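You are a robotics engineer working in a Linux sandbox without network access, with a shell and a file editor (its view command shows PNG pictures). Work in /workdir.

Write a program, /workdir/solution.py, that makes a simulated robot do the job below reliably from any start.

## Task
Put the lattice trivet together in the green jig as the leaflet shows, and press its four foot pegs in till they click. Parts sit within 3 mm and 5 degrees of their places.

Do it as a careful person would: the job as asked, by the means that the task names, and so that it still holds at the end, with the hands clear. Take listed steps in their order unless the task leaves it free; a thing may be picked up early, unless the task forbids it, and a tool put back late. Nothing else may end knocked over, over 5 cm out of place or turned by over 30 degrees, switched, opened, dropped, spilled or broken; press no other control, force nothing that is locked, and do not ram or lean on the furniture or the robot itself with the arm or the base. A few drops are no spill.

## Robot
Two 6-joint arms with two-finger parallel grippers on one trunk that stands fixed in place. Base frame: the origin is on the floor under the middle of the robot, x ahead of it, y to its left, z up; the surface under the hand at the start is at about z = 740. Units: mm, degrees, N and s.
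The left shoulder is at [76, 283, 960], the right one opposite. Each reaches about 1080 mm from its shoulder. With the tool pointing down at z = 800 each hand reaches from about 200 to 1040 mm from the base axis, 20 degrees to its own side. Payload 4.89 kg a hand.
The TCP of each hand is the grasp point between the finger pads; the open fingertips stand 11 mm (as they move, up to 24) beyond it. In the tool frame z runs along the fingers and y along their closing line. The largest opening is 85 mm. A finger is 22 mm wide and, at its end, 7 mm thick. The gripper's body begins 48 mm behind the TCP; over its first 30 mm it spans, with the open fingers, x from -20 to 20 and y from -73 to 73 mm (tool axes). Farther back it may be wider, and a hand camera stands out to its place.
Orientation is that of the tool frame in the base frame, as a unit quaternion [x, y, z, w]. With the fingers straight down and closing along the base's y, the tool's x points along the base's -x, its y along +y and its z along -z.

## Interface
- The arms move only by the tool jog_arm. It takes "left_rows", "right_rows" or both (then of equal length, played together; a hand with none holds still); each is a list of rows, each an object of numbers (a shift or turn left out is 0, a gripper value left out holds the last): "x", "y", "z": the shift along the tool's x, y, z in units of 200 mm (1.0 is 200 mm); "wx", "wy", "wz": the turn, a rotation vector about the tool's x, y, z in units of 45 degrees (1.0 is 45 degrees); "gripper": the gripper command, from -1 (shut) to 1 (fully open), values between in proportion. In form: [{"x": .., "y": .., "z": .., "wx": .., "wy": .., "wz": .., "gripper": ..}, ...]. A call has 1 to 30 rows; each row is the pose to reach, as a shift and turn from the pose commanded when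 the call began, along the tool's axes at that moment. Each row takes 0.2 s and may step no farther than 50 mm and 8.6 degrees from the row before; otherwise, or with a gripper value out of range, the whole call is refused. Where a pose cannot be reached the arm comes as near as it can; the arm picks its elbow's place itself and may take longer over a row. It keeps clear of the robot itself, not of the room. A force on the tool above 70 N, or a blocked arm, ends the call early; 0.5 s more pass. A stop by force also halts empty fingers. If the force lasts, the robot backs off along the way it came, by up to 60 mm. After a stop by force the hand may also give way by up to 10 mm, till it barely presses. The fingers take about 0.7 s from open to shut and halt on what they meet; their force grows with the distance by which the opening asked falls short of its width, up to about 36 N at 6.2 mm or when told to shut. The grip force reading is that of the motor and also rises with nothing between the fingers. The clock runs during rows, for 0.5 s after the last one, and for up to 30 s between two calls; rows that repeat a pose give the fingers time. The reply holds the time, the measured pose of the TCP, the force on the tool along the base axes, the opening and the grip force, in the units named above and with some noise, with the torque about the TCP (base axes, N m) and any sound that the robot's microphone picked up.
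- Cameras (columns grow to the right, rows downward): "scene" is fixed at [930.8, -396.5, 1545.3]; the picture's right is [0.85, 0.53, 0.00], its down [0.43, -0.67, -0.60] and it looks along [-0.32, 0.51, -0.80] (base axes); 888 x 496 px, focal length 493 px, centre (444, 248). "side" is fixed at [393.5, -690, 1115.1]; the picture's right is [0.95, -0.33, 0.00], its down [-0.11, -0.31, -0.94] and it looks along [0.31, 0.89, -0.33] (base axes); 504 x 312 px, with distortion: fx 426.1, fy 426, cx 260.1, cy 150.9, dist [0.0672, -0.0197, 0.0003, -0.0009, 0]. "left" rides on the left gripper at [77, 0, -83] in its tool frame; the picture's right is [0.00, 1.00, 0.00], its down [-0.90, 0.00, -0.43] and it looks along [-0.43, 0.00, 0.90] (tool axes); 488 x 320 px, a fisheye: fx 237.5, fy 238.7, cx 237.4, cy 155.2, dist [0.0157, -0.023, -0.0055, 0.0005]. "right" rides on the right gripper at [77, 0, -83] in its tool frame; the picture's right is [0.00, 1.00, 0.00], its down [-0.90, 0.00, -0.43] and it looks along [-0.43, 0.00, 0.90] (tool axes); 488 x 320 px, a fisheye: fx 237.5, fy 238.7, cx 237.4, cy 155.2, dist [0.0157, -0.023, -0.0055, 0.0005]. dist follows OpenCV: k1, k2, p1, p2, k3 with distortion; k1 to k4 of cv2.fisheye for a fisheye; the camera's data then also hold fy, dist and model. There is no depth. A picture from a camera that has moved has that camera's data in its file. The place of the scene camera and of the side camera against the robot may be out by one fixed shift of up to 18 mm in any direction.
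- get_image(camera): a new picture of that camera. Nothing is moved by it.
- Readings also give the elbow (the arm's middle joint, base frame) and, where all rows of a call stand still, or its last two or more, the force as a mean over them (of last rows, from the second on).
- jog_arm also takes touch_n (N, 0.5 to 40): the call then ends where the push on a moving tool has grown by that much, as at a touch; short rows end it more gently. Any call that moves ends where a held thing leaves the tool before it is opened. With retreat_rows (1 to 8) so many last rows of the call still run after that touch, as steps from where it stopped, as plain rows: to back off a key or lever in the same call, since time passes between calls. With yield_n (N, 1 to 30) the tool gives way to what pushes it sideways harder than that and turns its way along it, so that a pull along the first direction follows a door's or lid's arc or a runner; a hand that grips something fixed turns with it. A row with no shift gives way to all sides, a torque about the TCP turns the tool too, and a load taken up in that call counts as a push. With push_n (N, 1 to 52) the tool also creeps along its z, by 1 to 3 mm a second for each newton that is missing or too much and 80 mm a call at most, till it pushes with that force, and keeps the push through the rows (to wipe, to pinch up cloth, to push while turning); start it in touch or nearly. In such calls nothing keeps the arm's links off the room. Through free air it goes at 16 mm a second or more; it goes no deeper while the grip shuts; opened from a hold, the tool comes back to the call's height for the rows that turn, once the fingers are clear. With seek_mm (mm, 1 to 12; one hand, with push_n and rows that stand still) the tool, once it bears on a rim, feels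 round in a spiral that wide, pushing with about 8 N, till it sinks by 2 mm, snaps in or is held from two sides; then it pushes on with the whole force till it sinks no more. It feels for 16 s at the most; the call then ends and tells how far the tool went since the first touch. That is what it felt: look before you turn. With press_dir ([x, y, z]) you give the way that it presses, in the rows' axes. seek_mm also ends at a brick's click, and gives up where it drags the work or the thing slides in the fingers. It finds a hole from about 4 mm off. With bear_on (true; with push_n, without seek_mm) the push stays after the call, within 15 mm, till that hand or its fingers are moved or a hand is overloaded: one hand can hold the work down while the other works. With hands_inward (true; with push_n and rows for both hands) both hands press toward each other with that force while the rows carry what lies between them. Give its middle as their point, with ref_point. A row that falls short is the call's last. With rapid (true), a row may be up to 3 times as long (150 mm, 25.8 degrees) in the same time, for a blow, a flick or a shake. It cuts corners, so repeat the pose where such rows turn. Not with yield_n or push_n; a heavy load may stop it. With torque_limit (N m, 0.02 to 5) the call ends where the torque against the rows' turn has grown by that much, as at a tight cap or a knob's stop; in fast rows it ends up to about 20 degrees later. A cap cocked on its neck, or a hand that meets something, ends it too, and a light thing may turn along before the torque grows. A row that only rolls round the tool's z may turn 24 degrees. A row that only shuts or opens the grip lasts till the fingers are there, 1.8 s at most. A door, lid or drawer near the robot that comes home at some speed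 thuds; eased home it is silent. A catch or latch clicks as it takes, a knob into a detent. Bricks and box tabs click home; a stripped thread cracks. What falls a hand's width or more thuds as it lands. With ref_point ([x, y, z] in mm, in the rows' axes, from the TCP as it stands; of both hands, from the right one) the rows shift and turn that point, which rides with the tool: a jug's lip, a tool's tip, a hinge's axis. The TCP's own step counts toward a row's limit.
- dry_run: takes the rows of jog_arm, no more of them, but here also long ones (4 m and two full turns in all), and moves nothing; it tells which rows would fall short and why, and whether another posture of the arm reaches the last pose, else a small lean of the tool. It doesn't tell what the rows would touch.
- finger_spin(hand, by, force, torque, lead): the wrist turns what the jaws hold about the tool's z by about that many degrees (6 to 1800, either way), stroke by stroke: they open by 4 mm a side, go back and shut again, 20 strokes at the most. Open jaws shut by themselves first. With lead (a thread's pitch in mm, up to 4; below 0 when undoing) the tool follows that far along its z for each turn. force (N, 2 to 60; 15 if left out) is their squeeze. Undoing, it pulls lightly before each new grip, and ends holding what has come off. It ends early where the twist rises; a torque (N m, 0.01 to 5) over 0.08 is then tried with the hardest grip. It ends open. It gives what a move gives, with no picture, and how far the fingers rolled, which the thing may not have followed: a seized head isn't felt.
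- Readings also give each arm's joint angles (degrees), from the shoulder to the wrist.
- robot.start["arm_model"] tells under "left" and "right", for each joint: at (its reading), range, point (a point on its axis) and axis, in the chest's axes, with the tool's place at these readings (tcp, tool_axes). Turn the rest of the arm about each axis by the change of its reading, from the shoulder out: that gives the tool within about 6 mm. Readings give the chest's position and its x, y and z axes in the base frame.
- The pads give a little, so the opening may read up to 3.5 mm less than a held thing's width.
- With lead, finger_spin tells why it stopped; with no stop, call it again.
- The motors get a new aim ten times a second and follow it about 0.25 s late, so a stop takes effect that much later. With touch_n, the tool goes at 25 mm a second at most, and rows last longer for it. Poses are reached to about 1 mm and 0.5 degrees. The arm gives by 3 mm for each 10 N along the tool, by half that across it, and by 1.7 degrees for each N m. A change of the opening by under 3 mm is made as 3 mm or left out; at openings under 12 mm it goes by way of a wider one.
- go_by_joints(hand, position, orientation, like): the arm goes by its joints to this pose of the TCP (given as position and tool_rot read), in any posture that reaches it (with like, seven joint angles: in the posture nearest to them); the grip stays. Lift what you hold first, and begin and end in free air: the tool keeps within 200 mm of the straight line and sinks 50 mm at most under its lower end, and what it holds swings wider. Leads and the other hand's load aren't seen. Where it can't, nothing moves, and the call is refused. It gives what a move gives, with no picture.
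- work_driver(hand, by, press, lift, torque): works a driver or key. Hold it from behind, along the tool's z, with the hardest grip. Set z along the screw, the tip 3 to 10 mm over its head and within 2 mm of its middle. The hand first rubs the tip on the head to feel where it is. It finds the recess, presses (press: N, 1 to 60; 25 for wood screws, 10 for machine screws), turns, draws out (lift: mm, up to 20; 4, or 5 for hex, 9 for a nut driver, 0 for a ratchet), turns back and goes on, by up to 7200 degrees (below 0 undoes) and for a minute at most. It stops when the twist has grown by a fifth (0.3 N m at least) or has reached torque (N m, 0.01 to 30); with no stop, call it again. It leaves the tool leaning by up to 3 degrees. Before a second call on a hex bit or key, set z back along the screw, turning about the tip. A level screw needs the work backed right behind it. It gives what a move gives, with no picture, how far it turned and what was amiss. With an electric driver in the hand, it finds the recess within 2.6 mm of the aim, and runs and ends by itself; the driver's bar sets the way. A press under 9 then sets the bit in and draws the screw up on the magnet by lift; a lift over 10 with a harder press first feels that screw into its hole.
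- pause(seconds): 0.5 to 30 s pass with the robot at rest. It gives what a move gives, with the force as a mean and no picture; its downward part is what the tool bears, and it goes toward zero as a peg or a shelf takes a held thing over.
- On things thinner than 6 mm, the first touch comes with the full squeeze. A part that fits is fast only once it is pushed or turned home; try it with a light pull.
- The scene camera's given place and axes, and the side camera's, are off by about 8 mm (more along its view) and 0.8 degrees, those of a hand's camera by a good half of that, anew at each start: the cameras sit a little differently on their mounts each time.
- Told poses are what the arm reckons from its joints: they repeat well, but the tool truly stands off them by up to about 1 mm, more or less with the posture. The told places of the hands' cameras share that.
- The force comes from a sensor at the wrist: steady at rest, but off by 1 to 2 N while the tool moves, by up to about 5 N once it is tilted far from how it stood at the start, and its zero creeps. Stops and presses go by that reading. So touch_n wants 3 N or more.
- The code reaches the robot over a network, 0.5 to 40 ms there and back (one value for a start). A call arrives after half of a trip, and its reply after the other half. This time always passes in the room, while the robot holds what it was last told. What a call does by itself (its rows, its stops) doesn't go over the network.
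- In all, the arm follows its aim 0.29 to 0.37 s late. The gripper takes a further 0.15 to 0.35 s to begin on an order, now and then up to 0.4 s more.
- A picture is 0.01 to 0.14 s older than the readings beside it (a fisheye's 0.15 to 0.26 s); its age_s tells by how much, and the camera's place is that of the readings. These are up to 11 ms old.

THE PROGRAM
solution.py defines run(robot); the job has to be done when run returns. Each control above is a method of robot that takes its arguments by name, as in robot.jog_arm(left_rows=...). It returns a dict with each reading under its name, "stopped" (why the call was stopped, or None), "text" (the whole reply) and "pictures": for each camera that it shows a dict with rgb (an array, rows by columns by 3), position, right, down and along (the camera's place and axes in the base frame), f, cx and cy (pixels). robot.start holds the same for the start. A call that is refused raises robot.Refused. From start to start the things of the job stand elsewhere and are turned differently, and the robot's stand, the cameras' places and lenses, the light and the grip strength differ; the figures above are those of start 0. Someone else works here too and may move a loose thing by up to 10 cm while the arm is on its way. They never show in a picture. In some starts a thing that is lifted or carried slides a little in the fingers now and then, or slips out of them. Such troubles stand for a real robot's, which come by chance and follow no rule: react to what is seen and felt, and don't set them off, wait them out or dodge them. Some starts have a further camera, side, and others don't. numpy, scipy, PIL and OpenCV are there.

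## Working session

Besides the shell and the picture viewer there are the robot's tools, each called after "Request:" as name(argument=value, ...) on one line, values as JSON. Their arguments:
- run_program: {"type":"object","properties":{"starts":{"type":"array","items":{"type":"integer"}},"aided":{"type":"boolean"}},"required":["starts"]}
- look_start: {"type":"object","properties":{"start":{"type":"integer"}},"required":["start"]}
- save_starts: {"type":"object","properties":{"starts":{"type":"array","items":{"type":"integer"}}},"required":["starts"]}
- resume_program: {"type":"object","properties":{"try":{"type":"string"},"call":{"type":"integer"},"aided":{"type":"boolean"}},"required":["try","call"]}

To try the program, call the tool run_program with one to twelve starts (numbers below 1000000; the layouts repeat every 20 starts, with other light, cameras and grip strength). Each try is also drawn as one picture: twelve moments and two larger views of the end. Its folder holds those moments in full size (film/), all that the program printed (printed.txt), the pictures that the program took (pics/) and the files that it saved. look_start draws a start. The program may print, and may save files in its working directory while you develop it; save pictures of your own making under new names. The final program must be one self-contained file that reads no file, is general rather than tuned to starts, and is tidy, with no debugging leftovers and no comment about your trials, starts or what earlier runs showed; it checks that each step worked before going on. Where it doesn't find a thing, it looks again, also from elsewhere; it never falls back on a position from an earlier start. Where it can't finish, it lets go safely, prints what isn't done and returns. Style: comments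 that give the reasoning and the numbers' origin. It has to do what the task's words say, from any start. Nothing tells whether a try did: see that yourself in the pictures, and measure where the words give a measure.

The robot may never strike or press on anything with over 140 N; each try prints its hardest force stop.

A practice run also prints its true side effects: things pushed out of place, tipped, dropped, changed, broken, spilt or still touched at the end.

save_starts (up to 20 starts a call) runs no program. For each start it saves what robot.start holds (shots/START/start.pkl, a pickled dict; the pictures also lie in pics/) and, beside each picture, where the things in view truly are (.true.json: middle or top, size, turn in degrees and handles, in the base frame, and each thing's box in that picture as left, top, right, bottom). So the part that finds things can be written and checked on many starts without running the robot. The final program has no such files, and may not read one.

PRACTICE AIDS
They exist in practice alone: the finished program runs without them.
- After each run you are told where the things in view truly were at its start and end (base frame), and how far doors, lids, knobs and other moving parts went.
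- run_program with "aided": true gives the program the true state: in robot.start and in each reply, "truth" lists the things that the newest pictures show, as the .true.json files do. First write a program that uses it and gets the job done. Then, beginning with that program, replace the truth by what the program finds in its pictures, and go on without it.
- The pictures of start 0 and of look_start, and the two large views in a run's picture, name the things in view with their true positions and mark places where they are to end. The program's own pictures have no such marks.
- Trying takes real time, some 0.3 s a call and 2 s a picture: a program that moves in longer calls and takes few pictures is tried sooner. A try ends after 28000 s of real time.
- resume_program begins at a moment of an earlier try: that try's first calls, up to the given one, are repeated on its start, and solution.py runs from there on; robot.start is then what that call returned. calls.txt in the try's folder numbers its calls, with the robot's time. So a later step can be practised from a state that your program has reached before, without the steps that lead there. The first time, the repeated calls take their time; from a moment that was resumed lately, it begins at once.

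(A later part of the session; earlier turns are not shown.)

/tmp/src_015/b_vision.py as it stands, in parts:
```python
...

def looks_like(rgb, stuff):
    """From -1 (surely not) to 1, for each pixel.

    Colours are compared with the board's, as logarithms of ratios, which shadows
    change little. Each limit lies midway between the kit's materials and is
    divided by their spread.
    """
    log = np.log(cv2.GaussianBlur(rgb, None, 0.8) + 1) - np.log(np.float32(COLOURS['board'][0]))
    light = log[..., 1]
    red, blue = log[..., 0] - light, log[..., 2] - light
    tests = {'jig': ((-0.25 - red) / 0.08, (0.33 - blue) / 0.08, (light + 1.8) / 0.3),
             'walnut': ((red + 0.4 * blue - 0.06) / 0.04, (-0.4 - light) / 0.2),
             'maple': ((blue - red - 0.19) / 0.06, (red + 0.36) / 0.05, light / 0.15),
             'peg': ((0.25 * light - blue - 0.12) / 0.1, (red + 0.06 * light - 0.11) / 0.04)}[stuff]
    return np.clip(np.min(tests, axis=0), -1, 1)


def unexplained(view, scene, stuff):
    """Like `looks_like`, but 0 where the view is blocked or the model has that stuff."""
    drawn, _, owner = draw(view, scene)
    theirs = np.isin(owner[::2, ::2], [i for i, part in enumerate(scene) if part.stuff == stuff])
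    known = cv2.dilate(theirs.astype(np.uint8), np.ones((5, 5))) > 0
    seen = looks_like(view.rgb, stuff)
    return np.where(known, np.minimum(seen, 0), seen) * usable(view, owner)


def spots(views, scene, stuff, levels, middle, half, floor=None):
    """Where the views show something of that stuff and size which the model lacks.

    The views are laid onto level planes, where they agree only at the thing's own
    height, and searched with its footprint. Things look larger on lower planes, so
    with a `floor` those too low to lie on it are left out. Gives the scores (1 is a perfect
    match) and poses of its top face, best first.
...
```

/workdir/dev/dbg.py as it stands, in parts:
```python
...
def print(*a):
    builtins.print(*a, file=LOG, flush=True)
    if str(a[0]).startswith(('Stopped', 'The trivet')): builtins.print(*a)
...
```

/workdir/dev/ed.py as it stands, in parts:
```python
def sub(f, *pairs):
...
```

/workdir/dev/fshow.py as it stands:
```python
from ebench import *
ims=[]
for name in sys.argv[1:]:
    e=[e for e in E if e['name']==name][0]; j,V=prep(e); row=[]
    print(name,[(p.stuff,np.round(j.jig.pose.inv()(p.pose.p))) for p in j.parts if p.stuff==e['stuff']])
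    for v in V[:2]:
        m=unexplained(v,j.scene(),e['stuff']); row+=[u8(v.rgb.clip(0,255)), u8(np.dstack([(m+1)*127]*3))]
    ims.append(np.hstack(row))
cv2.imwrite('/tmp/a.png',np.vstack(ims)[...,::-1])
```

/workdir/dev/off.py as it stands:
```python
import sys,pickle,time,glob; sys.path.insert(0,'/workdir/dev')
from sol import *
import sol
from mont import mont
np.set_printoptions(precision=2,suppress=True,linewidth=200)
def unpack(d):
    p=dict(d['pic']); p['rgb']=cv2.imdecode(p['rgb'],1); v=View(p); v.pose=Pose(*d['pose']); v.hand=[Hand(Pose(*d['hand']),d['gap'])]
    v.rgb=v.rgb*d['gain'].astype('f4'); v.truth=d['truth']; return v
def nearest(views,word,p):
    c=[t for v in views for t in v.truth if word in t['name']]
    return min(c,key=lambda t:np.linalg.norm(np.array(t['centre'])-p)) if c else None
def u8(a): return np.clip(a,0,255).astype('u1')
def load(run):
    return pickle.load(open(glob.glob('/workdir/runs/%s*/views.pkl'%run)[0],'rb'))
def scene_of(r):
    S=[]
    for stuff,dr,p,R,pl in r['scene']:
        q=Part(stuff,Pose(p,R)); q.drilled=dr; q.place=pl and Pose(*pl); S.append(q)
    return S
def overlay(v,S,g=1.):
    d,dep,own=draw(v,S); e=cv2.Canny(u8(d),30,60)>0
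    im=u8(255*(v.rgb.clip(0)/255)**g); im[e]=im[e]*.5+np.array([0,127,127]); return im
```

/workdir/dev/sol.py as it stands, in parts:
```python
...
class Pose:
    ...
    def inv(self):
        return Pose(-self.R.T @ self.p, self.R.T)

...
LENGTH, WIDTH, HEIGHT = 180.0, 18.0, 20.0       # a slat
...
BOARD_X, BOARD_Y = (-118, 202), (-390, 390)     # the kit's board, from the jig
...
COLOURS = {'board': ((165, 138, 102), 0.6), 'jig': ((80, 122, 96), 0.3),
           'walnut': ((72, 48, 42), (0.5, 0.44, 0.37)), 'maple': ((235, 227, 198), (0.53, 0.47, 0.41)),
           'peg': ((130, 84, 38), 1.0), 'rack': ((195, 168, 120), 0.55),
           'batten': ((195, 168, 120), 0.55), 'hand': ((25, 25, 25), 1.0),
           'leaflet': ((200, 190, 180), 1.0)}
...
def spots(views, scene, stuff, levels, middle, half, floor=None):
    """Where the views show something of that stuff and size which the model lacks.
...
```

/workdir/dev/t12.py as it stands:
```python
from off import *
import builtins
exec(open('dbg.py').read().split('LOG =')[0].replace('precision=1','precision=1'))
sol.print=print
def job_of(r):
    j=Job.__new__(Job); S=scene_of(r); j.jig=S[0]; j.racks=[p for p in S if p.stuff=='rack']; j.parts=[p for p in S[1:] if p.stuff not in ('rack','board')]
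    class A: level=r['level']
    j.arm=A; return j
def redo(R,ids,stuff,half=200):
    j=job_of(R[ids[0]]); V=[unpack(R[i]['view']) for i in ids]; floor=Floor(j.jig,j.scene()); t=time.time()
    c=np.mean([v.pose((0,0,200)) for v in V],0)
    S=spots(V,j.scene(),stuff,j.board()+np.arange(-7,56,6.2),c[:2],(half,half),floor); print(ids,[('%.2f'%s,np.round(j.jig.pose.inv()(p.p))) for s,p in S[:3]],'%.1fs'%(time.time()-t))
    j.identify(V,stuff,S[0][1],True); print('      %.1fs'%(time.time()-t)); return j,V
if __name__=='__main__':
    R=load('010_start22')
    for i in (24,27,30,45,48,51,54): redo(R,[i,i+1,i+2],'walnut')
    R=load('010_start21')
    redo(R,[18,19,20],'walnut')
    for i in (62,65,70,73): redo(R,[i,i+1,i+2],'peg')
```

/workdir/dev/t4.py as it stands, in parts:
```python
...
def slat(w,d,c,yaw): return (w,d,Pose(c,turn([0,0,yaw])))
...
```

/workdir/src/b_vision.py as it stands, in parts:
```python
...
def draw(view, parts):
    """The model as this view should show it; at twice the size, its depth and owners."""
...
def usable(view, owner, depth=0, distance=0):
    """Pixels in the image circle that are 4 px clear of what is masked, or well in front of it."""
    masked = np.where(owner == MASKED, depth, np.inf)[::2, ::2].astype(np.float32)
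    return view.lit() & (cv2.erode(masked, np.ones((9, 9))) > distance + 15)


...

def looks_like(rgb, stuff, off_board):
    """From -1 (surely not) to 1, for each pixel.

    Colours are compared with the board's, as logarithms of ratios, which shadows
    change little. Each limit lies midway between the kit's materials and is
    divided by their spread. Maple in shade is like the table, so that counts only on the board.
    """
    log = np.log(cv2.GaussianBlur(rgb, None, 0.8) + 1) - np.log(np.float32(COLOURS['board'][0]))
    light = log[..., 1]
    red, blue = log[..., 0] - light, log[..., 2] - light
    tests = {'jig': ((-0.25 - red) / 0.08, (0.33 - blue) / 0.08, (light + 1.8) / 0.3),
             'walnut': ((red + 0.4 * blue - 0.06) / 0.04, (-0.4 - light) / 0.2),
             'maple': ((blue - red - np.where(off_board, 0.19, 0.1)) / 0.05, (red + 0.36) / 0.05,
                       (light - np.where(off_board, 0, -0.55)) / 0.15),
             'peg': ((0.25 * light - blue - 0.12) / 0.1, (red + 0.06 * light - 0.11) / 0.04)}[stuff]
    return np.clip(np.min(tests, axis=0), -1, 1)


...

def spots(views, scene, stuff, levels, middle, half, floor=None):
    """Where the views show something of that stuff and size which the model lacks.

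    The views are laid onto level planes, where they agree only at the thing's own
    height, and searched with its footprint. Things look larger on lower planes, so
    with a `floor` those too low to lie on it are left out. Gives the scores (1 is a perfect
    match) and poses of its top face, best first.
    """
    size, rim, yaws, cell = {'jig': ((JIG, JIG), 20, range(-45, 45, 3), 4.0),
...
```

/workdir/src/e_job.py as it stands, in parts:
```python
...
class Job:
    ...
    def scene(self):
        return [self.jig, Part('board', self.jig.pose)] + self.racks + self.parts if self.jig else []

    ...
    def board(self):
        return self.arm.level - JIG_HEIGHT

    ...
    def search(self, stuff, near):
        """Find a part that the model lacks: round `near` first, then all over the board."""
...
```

View /tmp/a.png

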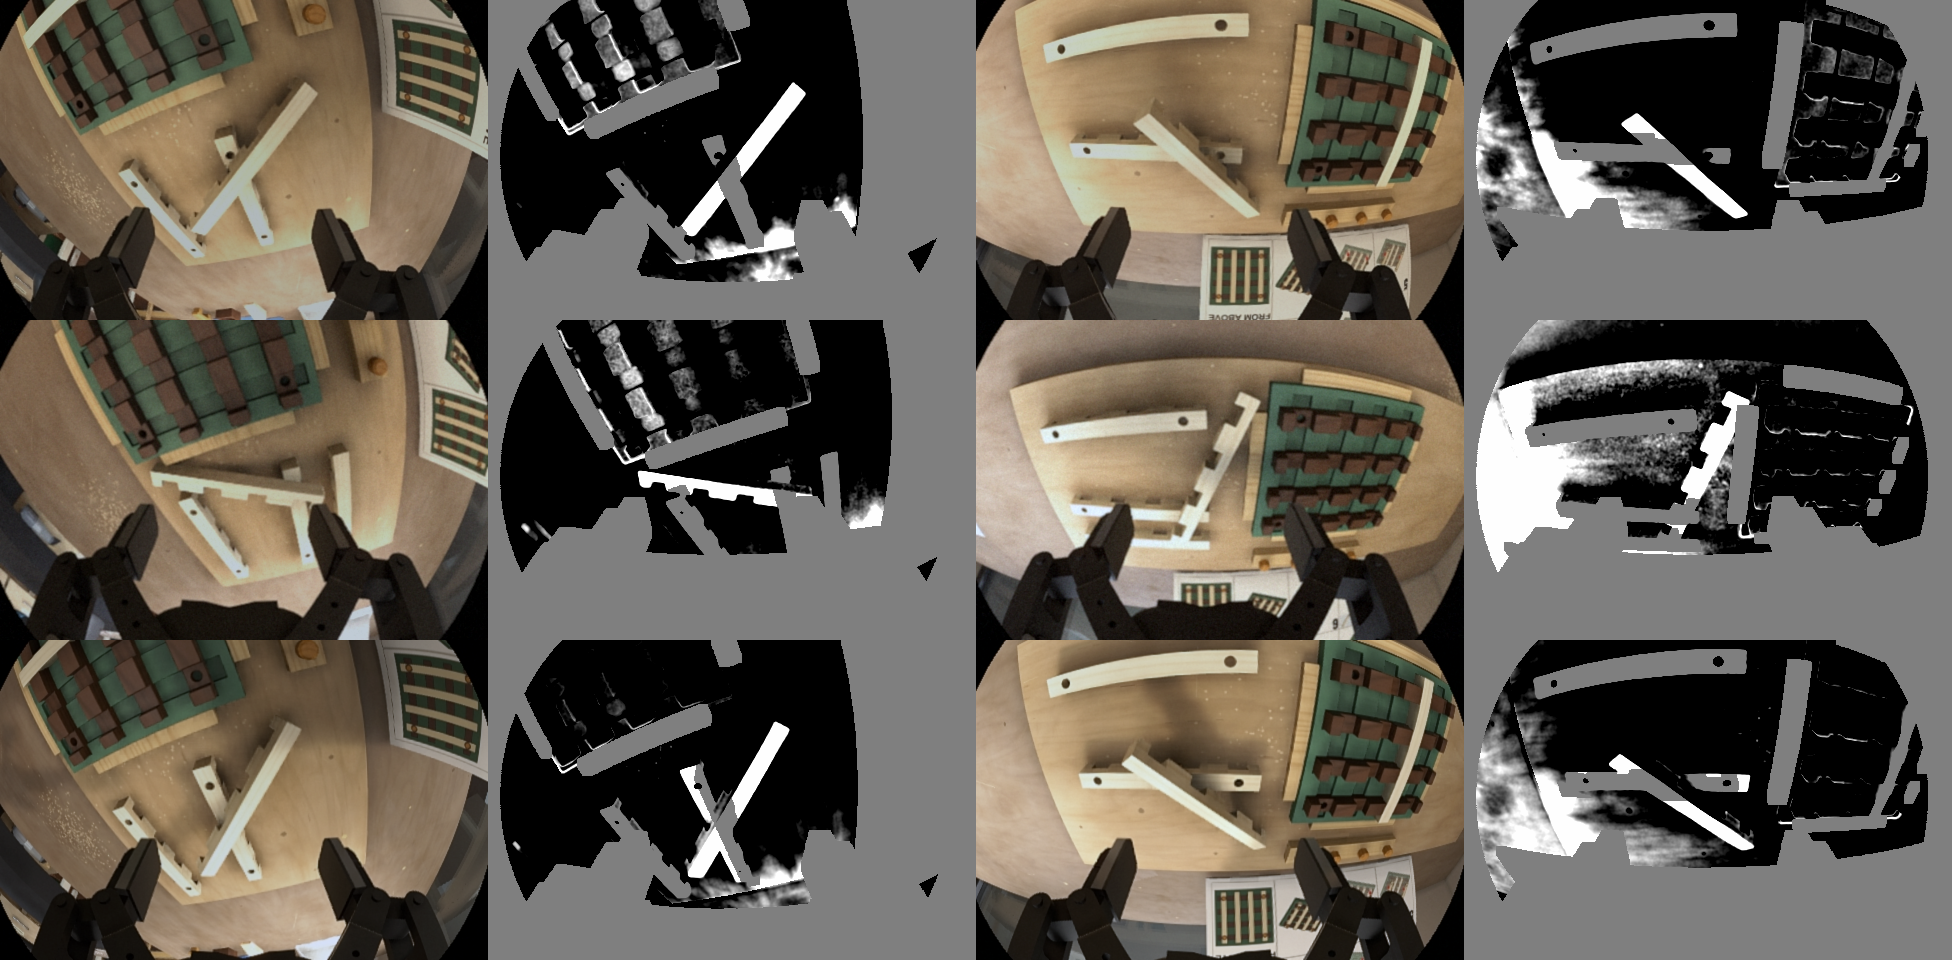

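```bash
cd /workdir/dev; cat > sbench.py <<'EOF'
from t12 import *
import re,os,multiprocessing as mp
sol.print=lambda *a:None
def one(d):
    if not os.path.exists(d+'/views.pkl') or not os.path.exists(d+'/log.txt'): return []
    R=pickle.load(open(d+'/views.pkl','rb')); groups=[]; cur=None
    for line in open(d+'/log.txt'):
        m=re.search(r'\[view (\d+)\]',line)
        if line.startswith('calib'): cur=[]; groups.append(cur)
        elif m and cur is not None and len(cur)<3: cur.append(int(m.group(1)))
        elif not m: cur=None
    out=[]
    for ids in groups:
        if not ids: continue
        j=job_of(R[ids[0]]); V=[unpack(R[i]['view']) for i in ids]; side=1 if R[ids[0]]['side']=='left' else -1
        last=job_of(R[min(groups[-1][-1]+1,len(R)-1)])
        mid=j.jig.pose((np.mean(BOARD_X),side*BOARD_Y[1]/2,0))[:2]
        for stuff,h in (('maple',HEIGHT),):
            T=[p.pose.p for p in last.parts if p.stuff==stuff]; tr=[];fa=[]
            for s,top in spots(V,j.scene(),stuff,[j.board()+h],mid,(260,260)):
                x,y,_=j.jig.pose.inv()(top.p)
                if not(BOARD_X[0]<x<BOARD_X[1] and side*y>0): continue
                (tr if T and min(np.linalg.norm(t[:2]-top.p[:2]) for t in T)<12 else fa).append((round(float(s),2),int(x),int(y)))
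            out.append('%s %d true %s false %s'%(os.path.basename(d),side,[t[0] for t in tr],[f for f in fa if f[0]>.28]))
    return out
if __name__=='__main__':
    cv2.setNumThreads(1)
    with mp.Pool(2) as P:
        for o in P.imap(one,sorted(sum([glob.glob('/workdir/runs/%s_start*'%r) for r in sys.argv[1:]],[])),1):
            for l in o:
                if 'true [] false []' not in l: print(l,flush=True)
EOF
OMP_NUM_THREADS=1 timeout 570 python3 sbench.py 011 012 013 016
```

```text
011_start40 -1 true [0.94, 0.92, 0.91, 0.8] false [(0.5, 66, -364), (0.39, 38, -389), (0.32, 80, -340), (0.32, 136, -280)]
011_start41 -1 true [0.97, 0.95, 0.94, 0.89] false []
011_start43 -1 true [0.95, 0.93, 0.9, 0.84] false [(0.3, 36, -386), (0.29, 127, -351)]
011_start44 -1 true [0.96, 0.92, 0.9, 0.86] false []
011_start45 -1 true [0.96, 0.96, 0.91, 0.84] false [(0.45, 129, -355)]
011_start46 -1 true [0.88, 0.87, 0.84, 0.76] false [(0.6, -32, -366), (0.48, -32, -342), (0.42, 177, -363), (0.41, 139, -369)]
011_start47 -1 true [0.93, 0.91, 0.88, 0.77] false [(0.65, -32, -366), (0.43, 127, -359), (0.41, 127, -291), (0.39, 79, -341)]
011_start48 -1 true [0.95, 0.93, 0.91, 0.8] false [(0.33, 136, -276)]
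011_start49 -1 true [0.89, 0.87, 0.84, 0.73] false [(0.49, -108, -286), (0.48, 177, -327), (0.44, -103, -446)]
011_start50 -1 true [0.96, 0.94, 0.92, 0.86] false []
011_start51 -1 true [0.9, 0.87, 0.85, 0.74] false [(0.51, -32, -366), (0.5, 89, -447), (0.5, -32, -340), (0.47, -86, -446)]
011_start52 -1 true [0.96, 0.94, 0.93, 0.88] false []
012_start60 -1 true [0.94, 0.93, 0.89, 0.78] false [(0.44, 175, -365), (0.43, 137, -373), (0.38, 139, -301), (0.36, 111, -389)]
012_start61 -1 true [0.96, 0.95, 0.94, 0.9] false []
012_start62 -1 true [0.93, 0.92, 0.89, 0.81] false [(0.47, 65, -359), (0.38, 37, -386), (0.34, 81, -335), (0.33, 137, -285)]
012_start63 -1 true [0.97, 0.96, 0.96] false [(0.92, -64, -244)]
012_start64 -1 true [0.88, 0.87, 0.86, 0.71] false [(0.67, -108, -286), (0.52, -32, -366), (0.49, -32, -338), (0.46, 177, -361)]
012_start65 -1 true [0.96, 0.95, 0.9, 0.82] false [(0.45, 79, -359), (0.33, 137, -291), (0.31, 79, -335), (0.3, 37, -386)]
012_start66 -1 true [0.97, 0.96, 0.95, 0.93] false []
012_start67 -1 true [0.97, 0.95, 0.91, 0.83] false [(0.3, 127, -355), (0.29, 135, -283)]
012_start68 -1 true [0.96, 0.95, 0.91, 0.85] false [(0.4, 127, -357), (0.36, 129, -381), (0.29, 39, -388)]
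012_start69 -1 true [0.98, 0.95, 0.94, 0.92] false []
012_start70 -1 true [0.9, 0.89, 0.86, 0.79] false [(0.64, -30, -366), (0.4, 65, -343), (0.4, 129, -357), (0.4, -30, -342)]
012_start71 -1 true [0.92, 0.91, 0.88, 0.77] false [(0.56, -29, -365), (0.41, 164, -366), (0.39, 134, -302), (0.39, 82, -340)]
013_start72 -1 true [0.98, 0.94, 0.93, 0.91] false []
013_start73 -1 true [0.97, 0.96, 0.93, 0.92] false []
013_start74 -1 true [0.96, 0.93, 0.91, 0.77] false [(0.29, -72, -387)]
013_start75 -1 true [0.96, 0.94, 0.93, 0.87] false [(0.34, 130, -356), (0.29, 130, -380)]
013_start76 -1 true [0.95, 0.91, 0.88, 0.83] false [(0.5, 82, -360), (0.31, 40, -387), (0.29, 82, -336)]
013_start77 -1 true [0.96, 0.94, 0.93, 0.87] false []
013_start78 -1 true [0.91, 0.87, 0.87, 0.78] false [(0.46, 92, -442), (0.41, 44, -386), (0.4, 2, -387), (0.38, -29, -363)]
013_start79 -1 true [0.97, 0.97, 0.93, 0.84] false [(0.53, 79, -361), (0.39, 127, -335)]
013_start80 -1 true [0.94, 0.94, 0.91, 0.91] false []
013_start81 -1 true [0.97, 0.94, 0.92, 0.89] false []
013_start82 -1 true [0.97, 0.95, 0.93, 0.87] false []
013_start83 -1 true [0.96, 0.95, 0.91, 0.83] false [(0.48, 80, -360), (0.39, 42, -386), (0.35, 80, -336), (0.29, 136, -286)]
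016_start110 -1 true [0.95, 0.92, 0.92, 0.83] false [(0.31, 128, -348), (0.31, 38, -387)]
016_start111 -1 true [0.96, 0.92, 0.92, 0.87] false []
016_start112 -1 true [0.91, 0.87, 0.87, 0.7] false [(0.44, 163, -367), (0.44, -100, -366), (0.43, -70, -386)]
016_start113 -1 true [0.97, 0.95, 0.95, 0.93] false []
016_start114 -1 true [0.95, 0.93, 0.89, 0.89] false []
016_start115 -1 true [0.95, 0.94, 0.9, 0.88] false []
016_start116 -1 true [0.89, 0.87, 0.85, 0.77] false [(0.51, -107, -287), (0.5, 95, -442), (0.46, 66, -368)]
016_start117 -1 true [0.95, 0.94, 0.94, 0.93] false []
016_start118 -1 true [0.96, 0.94, 0.91, 0.91] false []
016_start119 -1 true [0.97, 0.95, 0.94, 0.86] false []
```

```bash
cd /workdir/dev; cp -r ../src /tmp/src_018; python3 - <<'EOF'
from ed import sub
sub('b_vision.py', ("def looks_like(", "def spots("), '''def looks_like(rgb, stuff):
    """From -1 (surely not) to 1, for each pixel.

    Colours are compared with the board's, as logarithms of ratios, which shadows
    change little. Each limit lies midway between the kit's materials and is
    divided by their spread.
    """
    log = np.log(cv2.GaussianBlur(rgb, None, 0.8) + 1) - np.log(np.float32(COLOURS['board'][0]))
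    light = log[..., 1]
    red, blue = log[..., 0] - light, log[..., 2] - light
    # Maple in shade is like the table, or a sheen on the board. But those are wider than a slat.
    pale = blue - red
    wide = cv2.morphologyEx(cv2.blur(pale, (5, 5)), cv2.MORPH_OPEN, np.ones((41, 41))).clip(0)
    in_light = np.minimum((pale - 0.19) / 0.05, light / 0.15)
    in_shade = np.minimum((pale - wide - 0.1) / 0.05, (light + 0.55) / 0.15)
    tests = {'jig': ((-0.25 - red) / 0.08, (0.33 - blue) / 0.08, (light + 1.8) / 0.3),
             'walnut': ((red + 0.4 * blue - 0.06) / 0.04, (-0.4 - light) / 0.2),
             'maple': (np.maximum(in_light, in_shade), (red + 0.36) / 0.05),
             'peg': ((0.25 * light - blue - 0.12) / 0.1, (red + 0.06 * light - 0.11) / 0.04)}[stuff]
    return np.clip(np.min(tests, axis=0), -1, 1)


def unexplained(view, scene, stuff):
    """Like `looks_like`, but 0 where the view is blocked or the model has that stuff."""
    _, _, owner = draw(view, scene)
    theirs = np.isin(owner[::2, ::2], [i for i, part in enumerate(scene) if part.stuff == stuff])
    known = cv2.dilate(theirs.astype(np.uint8), np.ones((5, 5))) > 0
    seen = looks_like(view.rgb, stuff)
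    return np.where(known, np.minimum(seen, 0), seen) * usable(view, owner)


''')
EOF
./build.sh dev/dbg.py; OMP_NUM_THREADS=1 timeout 570 python3 sbench.py 011 012 016 | cut -c1-150;  OMP_NUM_THREADS=1 python3 fshow.py 013_start83:36 016_start116:60 013_start75:46
```

```text
1773 solution.py
011_start40 -1 true [0.99, 0.96, 0.95, 0.91] false [(0.33, 40, -387), (0.31, 76, -442)]
011_start41 -1 true [0.98, 0.97, 0.96, 0.95] false []
011_start43 -1 true [0.97, 0.96, 0.95, 0.93] false []
011_start44 -1 true [0.97, 0.95, 0.94, 0.9] false []
011_start45 -1 true [0.98, 0.97, 0.93, 0.91] false [(0.3, 129, -359)]
011_start46 -1 true [0.91, 0.89, 0.85, 0.81] false [(0.6, -32, -366), (0.42, 139, -371), (0.41, 177, -365), (0.38, 21, -390)]
011_start47 -1 true [0.97, 0.95, 0.89, 0.83] false [(0.61, -32, -366), (0.43, 127, -361), (0.35, 65, -343), (0.3, 137, -287)]
011_start48 -1 true [0.98, 0.96, 0.95, 0.94] false []
011_start49 -1 true [0.93, 0.92, 0.89, 0.88] false [(0.44, -103, -446), (0.43, 48, -443), (0.41, -114, -408)]
011_start50 -1 true [0.97, 0.96, 0.96, 0.94] false []
011_start51 -1 true [0.9, 0.89, 0.85, 0.79] false [(0.51, -32, -366), (0.5, 89, -447), (0.47, -86, -446), (0.47, -32, -342)]
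011_start52 -1 true [0.96, 0.95, 0.94, 0.94] false []
012_start60 -1 true [0.97, 0.96, 0.93, 0.9] false [(0.41, 127, -371), (0.35, 169, -371), (0.31, 97, -435)]
012_start61 -1 true [0.97, 0.96, 0.96, 0.91] false []
012_start62 -1 true [0.97, 0.94, 0.92, 0.89] false [(0.34, 39, -386), (0.34, 127, -371)]
012_start63 -1 true [0.97, 0.97, 0.96] false [(0.92, -64, -244)]
012_start64 -1 true [0.88, 0.87, 0.86, 0.75] false [(0.52, -32, -366), (0.51, -110, -286), (0.48, -32, -340), (0.45, -84, -446)]
012_start65 -1 true [0.98, 0.97, 0.93, 0.9] false [(0.31, 127, -359)]
012_start66 -1 true [0.97, 0.96, 0.96, 0.93] false []
012_start67 -1 true [0.98, 0.96, 0.94, 0.91] false []
012_start68 -1 true [0.97, 0.96, 0.93, 0.93] false [(0.36, 127, -373)]
012_start69 -1 true [0.98, 0.97, 0.95, 0.95] false []
012_start70 -1 true [0.93, 0.93, 0.87, 0.85] false [(0.59, -30, -366), (0.41, 129, -357), (0.39, 81, -339), (0.32, 39, -390)]
012_start71 -1 true [0.98, 0.97, 0.92, 0.87] false [(0.42, 162, -364), (0.4, 130, -370), (0.38, 82, -358), (0.3, 112, -386)]
016_start110 -1 true [0.98, 0.96, 0.95, 0.95] false []
016_start111 -1 true [0.96, 0.94, 0.92, 0.92] false []
016_start112 -1 true [0.95, 0.94, 0.92, 0.84] false [(0.39, -110, -408), (0.39, 161, -367), (0.38, -106, -444)]
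016_start113 -1 true [0.97, 0.96, 0.95, 0.95] false []
016_start114 -1 true [0.96, 0.96, 0.95, 0.89] false []
016_start115 -1 true [0.97, 0.96, 0.95, 0.92] false []
016_start116 -1 true [0.94, 0.92, 0.91, 0.88] false [(0.5, 95, -442), (0.44, -104, -447), (0.44, 138, -372)]
016_start117 -1 true [0.96, 0.95, 0.94, 0.93] false []
016_start118 -1 true [0.97, 0.97, 0.95, 0.91] false []
016_start119 -1 true [0.98, 0.98, 0.97, 0.97] false []
013_start83:36 [('maple', array([-0., 23.,  5.])), ('maple', array([ -64., -245.,   -3.])), ('maple', array([  48., -245.,   -3.]))]
016_start116:60 [('maple', array([ -62., -245.,   -3.])), ('maple', array([  50., -244.,   -3.])), ('maple', array([ 106., -244.,   -3.]))]
013_start75:46 [('maple', array([-0., 23.,  5.])), ('maple', array([  49., -245.,   -3.])), ('maple', array([ -63., -246.,   -3.]))]
```

View /tmp/a.png

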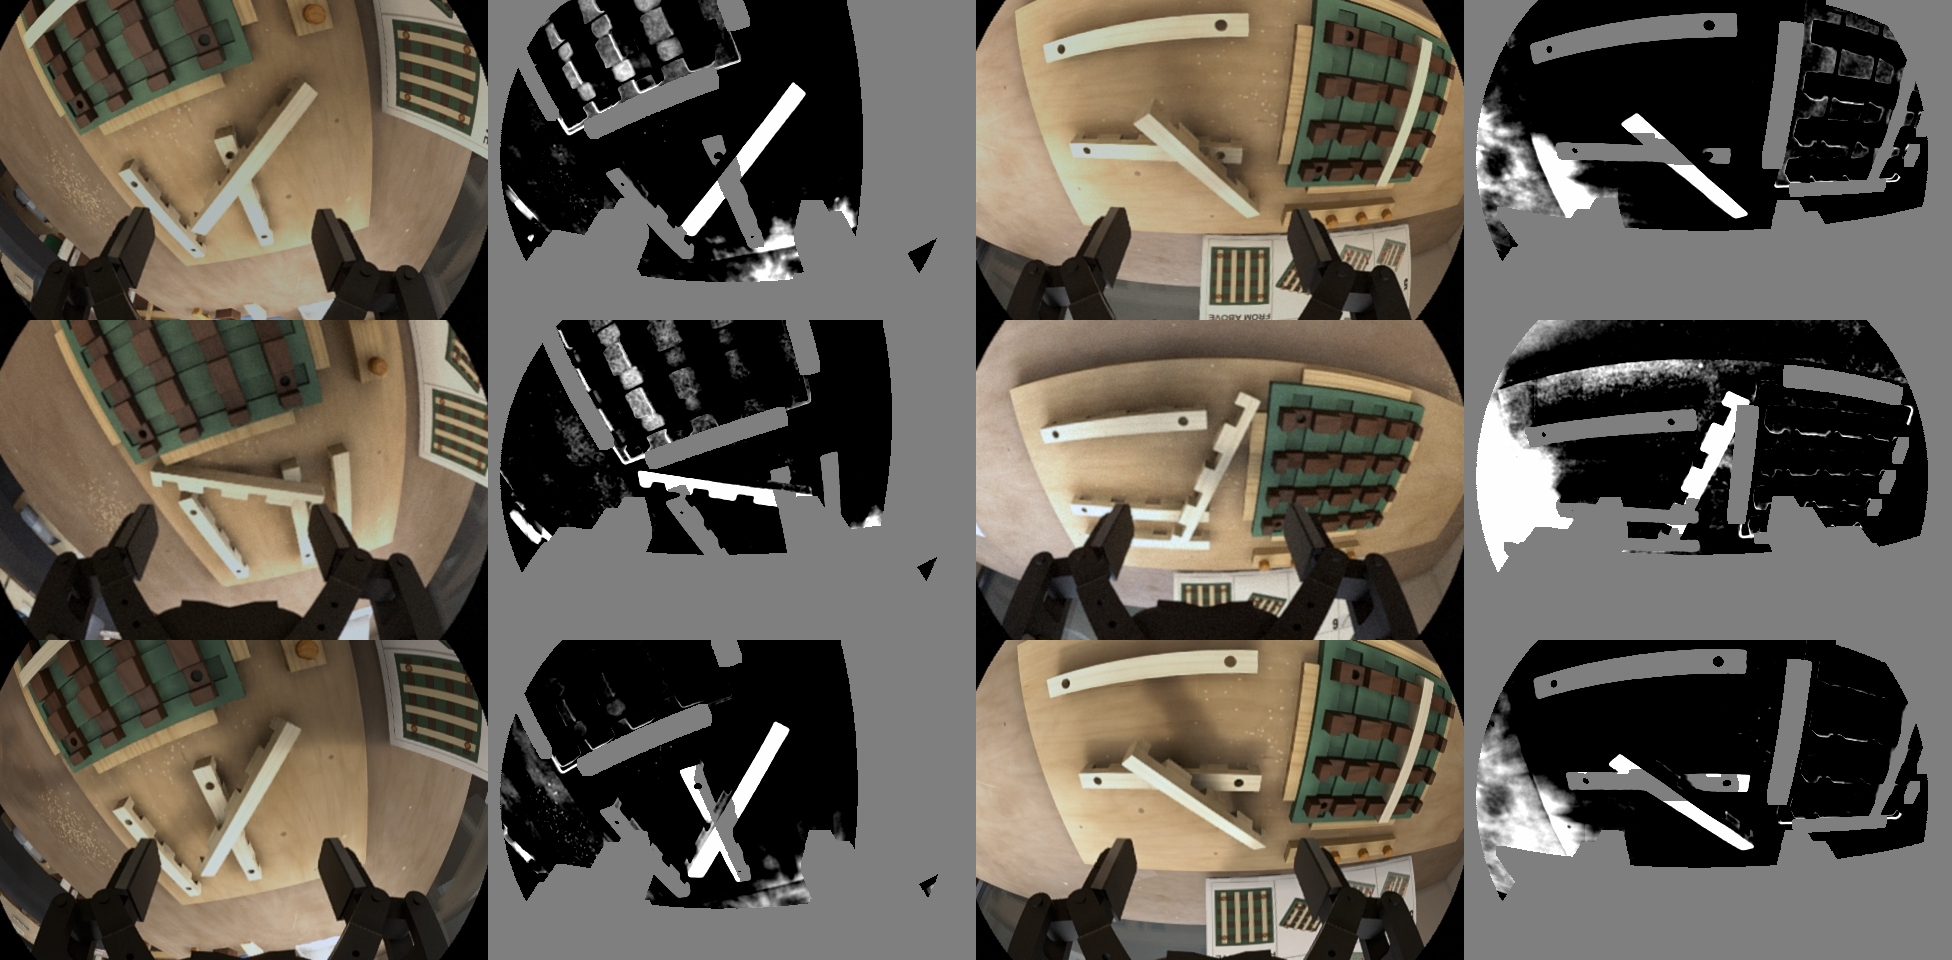

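```bash
cd /workdir/dev; python3 - <<'EOF'
from ed import sub
sub('b_vision.py', """    seen = looks_like(view.rgb, stuff)
    return np.where(known, np.minimum(seen, 0), seen) * usable(view, owner)
""", """    seen = looks_like(view.rgb, stuff)
    if stuff != 'jig':                      # a patch wider than any part is glare, and hides what lies in it
        known |= cv2.dilate(cv2.erode(np.uint8(seen > 0), np.ones((35, 35))), np.ones((61, 61))) > 0
    return np.where(known, np.minimum(seen, 0), seen) * usable(view, owner)
""")
EOF
./build.sh dev/dbg.py; OMP_NUM_THREADS=1 timeout 570 python3 sbench.py 011 012 016 | cut -c1-150;  OMP_NUM_THREADS=1 python3 fshow.py 013_start83:36 016_start116:60 013_start75:46
```

```text
1775 solution.py
011_start40 -1 true [0.99, 0.96, 0.96, 0.94] false []
011_start41 -1 true [0.98, 0.97, 0.96, 0.95] false []
011_start43 -1 true [0.97, 0.96, 0.95, 0.93] false []
011_start44 -1 true [0.97, 0.95, 0.94, 0.9] false []
011_start45 -1 true [0.98, 0.97, 0.93, 0.93] false [(0.3, 129, -359)]
011_start46 -1 true [0.91, 0.89, 0.85, 0.78] false [(0.56, -32, -354), (0.33, 65, -363), (0.33, 15, -370)]
011_start47 -1 true [0.97, 0.97, 0.92, 0.89] false [(0.62, -32, -366), (0.39, 129, -359), (0.31, 65, -343)]
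011_start48 -1 true [0.98, 0.96, 0.95, 0.94] false []
011_start49 -1 true [0.95, 0.93, 0.91, 0.87] false []
011_start50 -1 true [0.97, 0.96, 0.96, 0.94] false []
011_start51 -1 true [0.88, 0.88, 0.86, 0.64] false []
011_start52 -1 true [0.96, 0.95, 0.94, 0.94] false []
012_start60 -1 true [0.97, 0.96, 0.94, 0.94] false []
012_start61 -1 true [0.97, 0.96, 0.96, 0.91] false []
012_start62 -1 true [0.97, 0.94, 0.92, 0.92] false [(0.36, 127, -359)]
012_start63 -1 true [0.97, 0.97, 0.96] false [(0.92, -64, -244)]
012_start64 -1 true [0.86, 0.85, 0.72] false [(0.86, -64, -224), (0.33, -110, -246)]
012_start65 -1 true [0.98, 0.97, 0.93, 0.92] false [(0.3, 127, -359)]
012_start66 -1 true [0.97, 0.96, 0.96, 0.93] false []
012_start67 -1 true [0.98, 0.96, 0.95, 0.94] false []
012_start68 -1 true [0.97, 0.96, 0.95, 0.93] false []
012_start69 -1 true [0.98, 0.97, 0.95, 0.95] false []
012_start70 -1 true [0.93, 0.93, 0.87, 0.87] false [(0.59, -30, -366), (0.45, 129, -355), (0.37, 129, -327), (0.33, 65, -339)]
012_start71 -1 true [0.98, 0.97, 0.92, 0.91] false [(0.43, 76, -358), (0.3, 68, -336)]
016_start110 -1 true [0.98, 0.96, 0.95, 0.95] false []
016_start111 -1 true [0.96, 0.94, 0.92, 0.92] false []
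016_start112 -1 true [0.95, 0.94, 0.92, 0.91] false []
016_start113 -1 true [0.97, 0.96, 0.95, 0.95] false []
016_start114 -1 true [0.96, 0.96, 0.95, 0.89] false []
016_start115 -1 true [0.97, 0.96, 0.95, 0.92] false []
016_start116 -1 true [0.97, 0.94, 0.92, 0.89] false [(0.35, 68, -360)]
016_start117 -1 true [0.96, 0.95, 0.94, 0.93] false []
016_start118 -1 true [0.97, 0.97, 0.95, 0.91] false []
016_start119 -1 true [0.98, 0.98, 0.97, 0.97] false []
013_start83:36 [('maple', array([-0., 23.,  5.])), ('maple', array([ -64., -245.,   -3.])), ('maple', array([  48., -245.,   -3.]))]
016_start116:60 [('maple', array([ -62., -245.,   -3.])), ('maple', array([  50., -244.,   -3.])), ('maple', array([ 106., -244.,   -3.]))]
013_start75:46 [('maple', array([-0., 23.,  5.])), ('maple', array([  49., -245.,   -3.])), ('maple', array([ -63., -246.,   -3.]))]
```

```bash
cd /workdir/dev; grep -n "view\|calib" ../runs/012_start64/log.txt | head -20 | tr '\n' ' '; cat > gl.py <<'EOF'
from t12 import *
ims=[]
for a in sys.argv[1:]:
    run,i=a.split(':'); R=load(run); r=R[int(i)]; j=job_of(r); v=unpack(r['view'])
    log=np.log(cv2.GaussianBlur(v.rgb,None,.8)+1)-np.log(np.float32(COLOURS['board'][0])); light=log[...,1]
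    top=light-cv2.morphologyEx(cv2.blur(light,(5,5)),cv2.MORPH_OPEN,np.ones((41,41)))
    g=lambda m:u8(np.dstack([(m.clip(-1,1)+1)*127]*3))
    ims.append(np.hstack([u8(v.rgb.clip(0,255)),g(looks_like(v.rgb,'maple')),g((top-.15)/.1),g(unexplained(v,j.scene(),'maple'))]))
cv2.imwrite('/tmp/a.png',np.vstack(ims)[...,::-1])
EOF
```

```text
1:        [view 0] 3:        [view 1] 5:        [view 2] 7:        [view 3] 9:        [view 4] 11:        [view 5] 13:calib left [ -2.8   1.1  -8.   -0.1   0.2   0.2 603.2  20.5 772.9  -0. ] 5 rms 0.12 14:        [view 6] 15:        [view 7] 16:        [view 8] 23:        [view 9] 25:        [view 10] 27:        [view 11] 29:        [view 12] 31:        [view 13] 33:calib right [  1.1  -2.4   3.2   0.   -0.   -0.6 603.   18.9 771.7   0. ] 5 rms 0.17 34:        [view 14] 35:        [view 15] 36:        [view 16] 44:        [view 17] 
```

```bash
cd /workdir/dev; OMP_NUM_THREADS=1 python3 gl.py 012_start64:14 012_start64:15 012_start64:16
```

```text
(no output)
```

View /tmp/a.png

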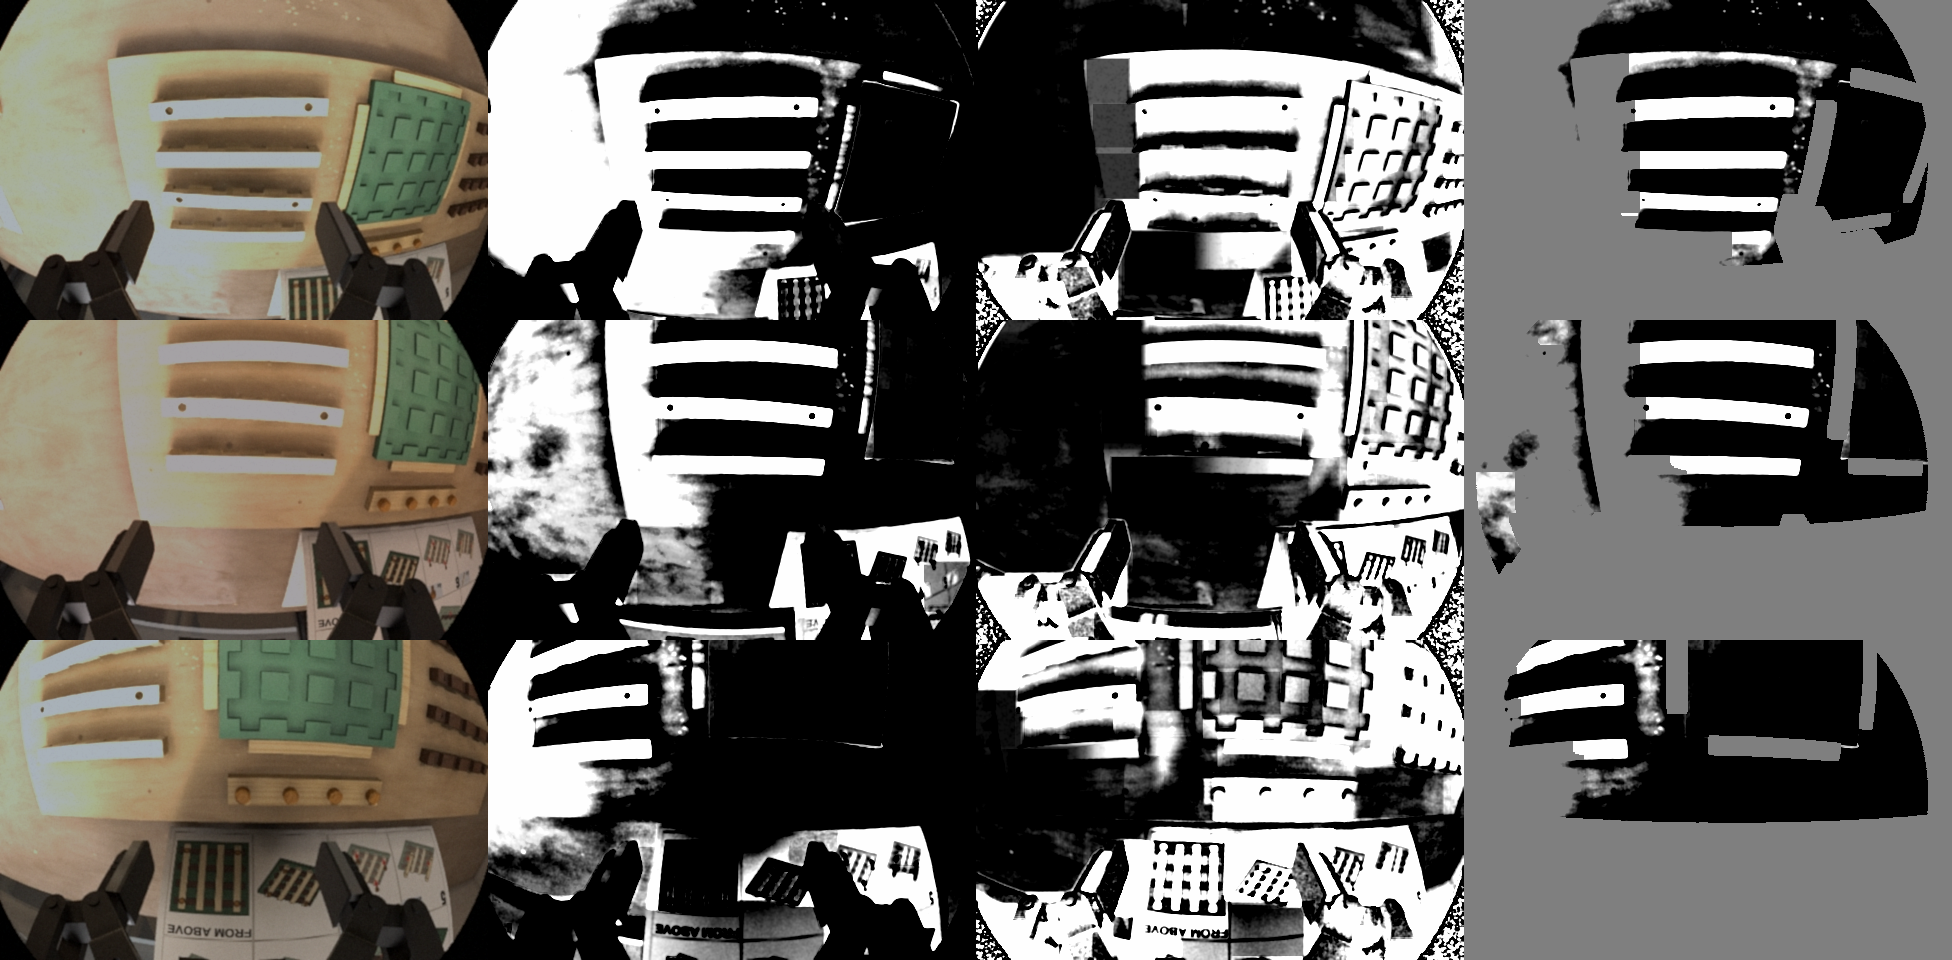

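```bash
cd /workdir/dev; python3 - <<'EOF'
from ed import sub
sub('b_vision.py', ("    if stuff != 'jig':                      # a patch", "    return np.where(known"), "",
("    # Maple in shade is like", "    tests = {'jig'"), """    # The table, and the board in bright light, are as pale as maple in shade. But they are wider.
    wide = cv2.morphologyEx(cv2.blur(blue - red, (5, 5)), cv2.MORPH_OPEN, np.ones((41, 41))).clip(0)
""", "(np.maximum(in_light, in_shade), (red + 0.36) / 0.05)", "((blue - red - wide - 0.1) / 0.05, (red + 0.36) / 0.05, (light + 0.55) / 0.15)")
EOF
./build.sh dev/dbg.py; OMP_NUM_THREADS=1 timeout 570 python3 sbench.py 011 012 016 | cut -c1-150;  OMP_NUM_THREADS=1 python3 gl.py 012_start64:14 012_start64:15 011_start51:14
```

```text
1770 solution.py
011_start40 -1 true [0.99, 0.97, 0.96, 0.96] false []
011_start41 -1 true [0.98, 0.97, 0.96, 0.95] false []
011_start43 -1 true [0.97, 0.96, 0.96, 0.94] false []
011_start44 -1 true [0.97, 0.96, 0.95, 0.9] false []
011_start45 -1 true [0.98, 0.97, 0.95, 0.94] false []
011_start46 -1 true [0.94, 0.94, 0.89, 0.87] false [(0.59, -32, -366), (0.41, 129, -359), (0.32, 65, -343)]
011_start47 -1 true [0.97, 0.97, 0.9, 0.87] false [(0.61, -32, -366), (0.38, 129, -359), (0.33, 65, -343)]
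011_start48 -1 true [0.98, 0.96, 0.95, 0.94] false []
011_start49 -1 true [0.97, 0.96, 0.95, 0.92] false []
011_start50 -1 true [0.97, 0.96, 0.96, 0.94] false []
011_start51 -1 true [0.95, 0.92, 0.89, 0.87] false [(0.67, -32, -364), (0.38, 129, -353), (0.33, 77, -341)]
011_start52 -1 true [0.96, 0.96, 0.94, 0.94] false []
012_start60 -1 true [0.97, 0.96, 0.96, 0.94] false []
012_start61 -1 true [0.97, 0.96, 0.96, 0.91] false []
012_start62 -1 true [0.97, 0.95, 0.94, 0.93] false []
012_start63 -1 true [0.97, 0.97, 0.96] false [(0.92, -64, -244)]
012_start64 -1 true [0.93, 0.91, 0.89, 0.81] false [(0.64, -32, -364), (0.54, -110, -288), (0.37, 127, -359)]
012_start65 -1 true [0.98, 0.97, 0.95, 0.93] false []
012_start66 -1 true [0.97, 0.96, 0.96, 0.93] false []
012_start67 -1 true [0.98, 0.97, 0.96, 0.94] false []
012_start68 -1 true [0.97, 0.97, 0.96, 0.93] false []
012_start69 -1 true [0.98, 0.97, 0.95, 0.95] false []
012_start70 -1 true [0.95, 0.94, 0.91, 0.88] false [(0.61, -30, -364), (0.31, 129, -359), (0.29, 81, -341)]
012_start71 -1 true [0.99, 0.97, 0.95, 0.94] false []
016_start110 -1 true [0.98, 0.97, 0.96, 0.95] false []
016_start111 -1 true [0.96, 0.94, 0.92, 0.92] false []
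016_start112 -1 true [0.97, 0.96, 0.93, 0.93] false []
016_start113 -1 true [0.97, 0.96, 0.95, 0.95] false []
016_start114 -1 true [0.96, 0.96, 0.95, 0.89] false []
016_start115 -1 true [0.97, 0.96, 0.95, 0.92] false []
016_start116 -1 true [0.97, 0.95, 0.95, 0.95] false []
016_start117 -1 true [0.96, 0.95, 0.94, 0.93] false []
016_start118 -1 true [0.97, 0.97, 0.95, 0.91] false []
016_start119 -1 true [0.98, 0.98, 0.98, 0.97] false []
```

```bash
cd /workdir/dev; OMP_NUM_THREADS=1 timeout 570 python3 ebench.py c maple
```

```text
013_start72:102 maple rank 0 true 0.30 false 0.15 [-99.  49.  11.] tilt 23 [array([-58.,   2.,  17.])] far 25
013_start78:175 maple rank 9 true 0.00 false 0.16 [ 248. -334.  -22.] tilt 90 [array([ 231., -413.,   30.])] far 58
016_start113:46 maple rank 0 true 0.27 false 0.22 [ 123. -298.   -4.] tilt 180 [array([  94., -274.,   23.])] far 223
maple true [0.5 0.7 0.8] false [0.2 0.2 0.4]
```

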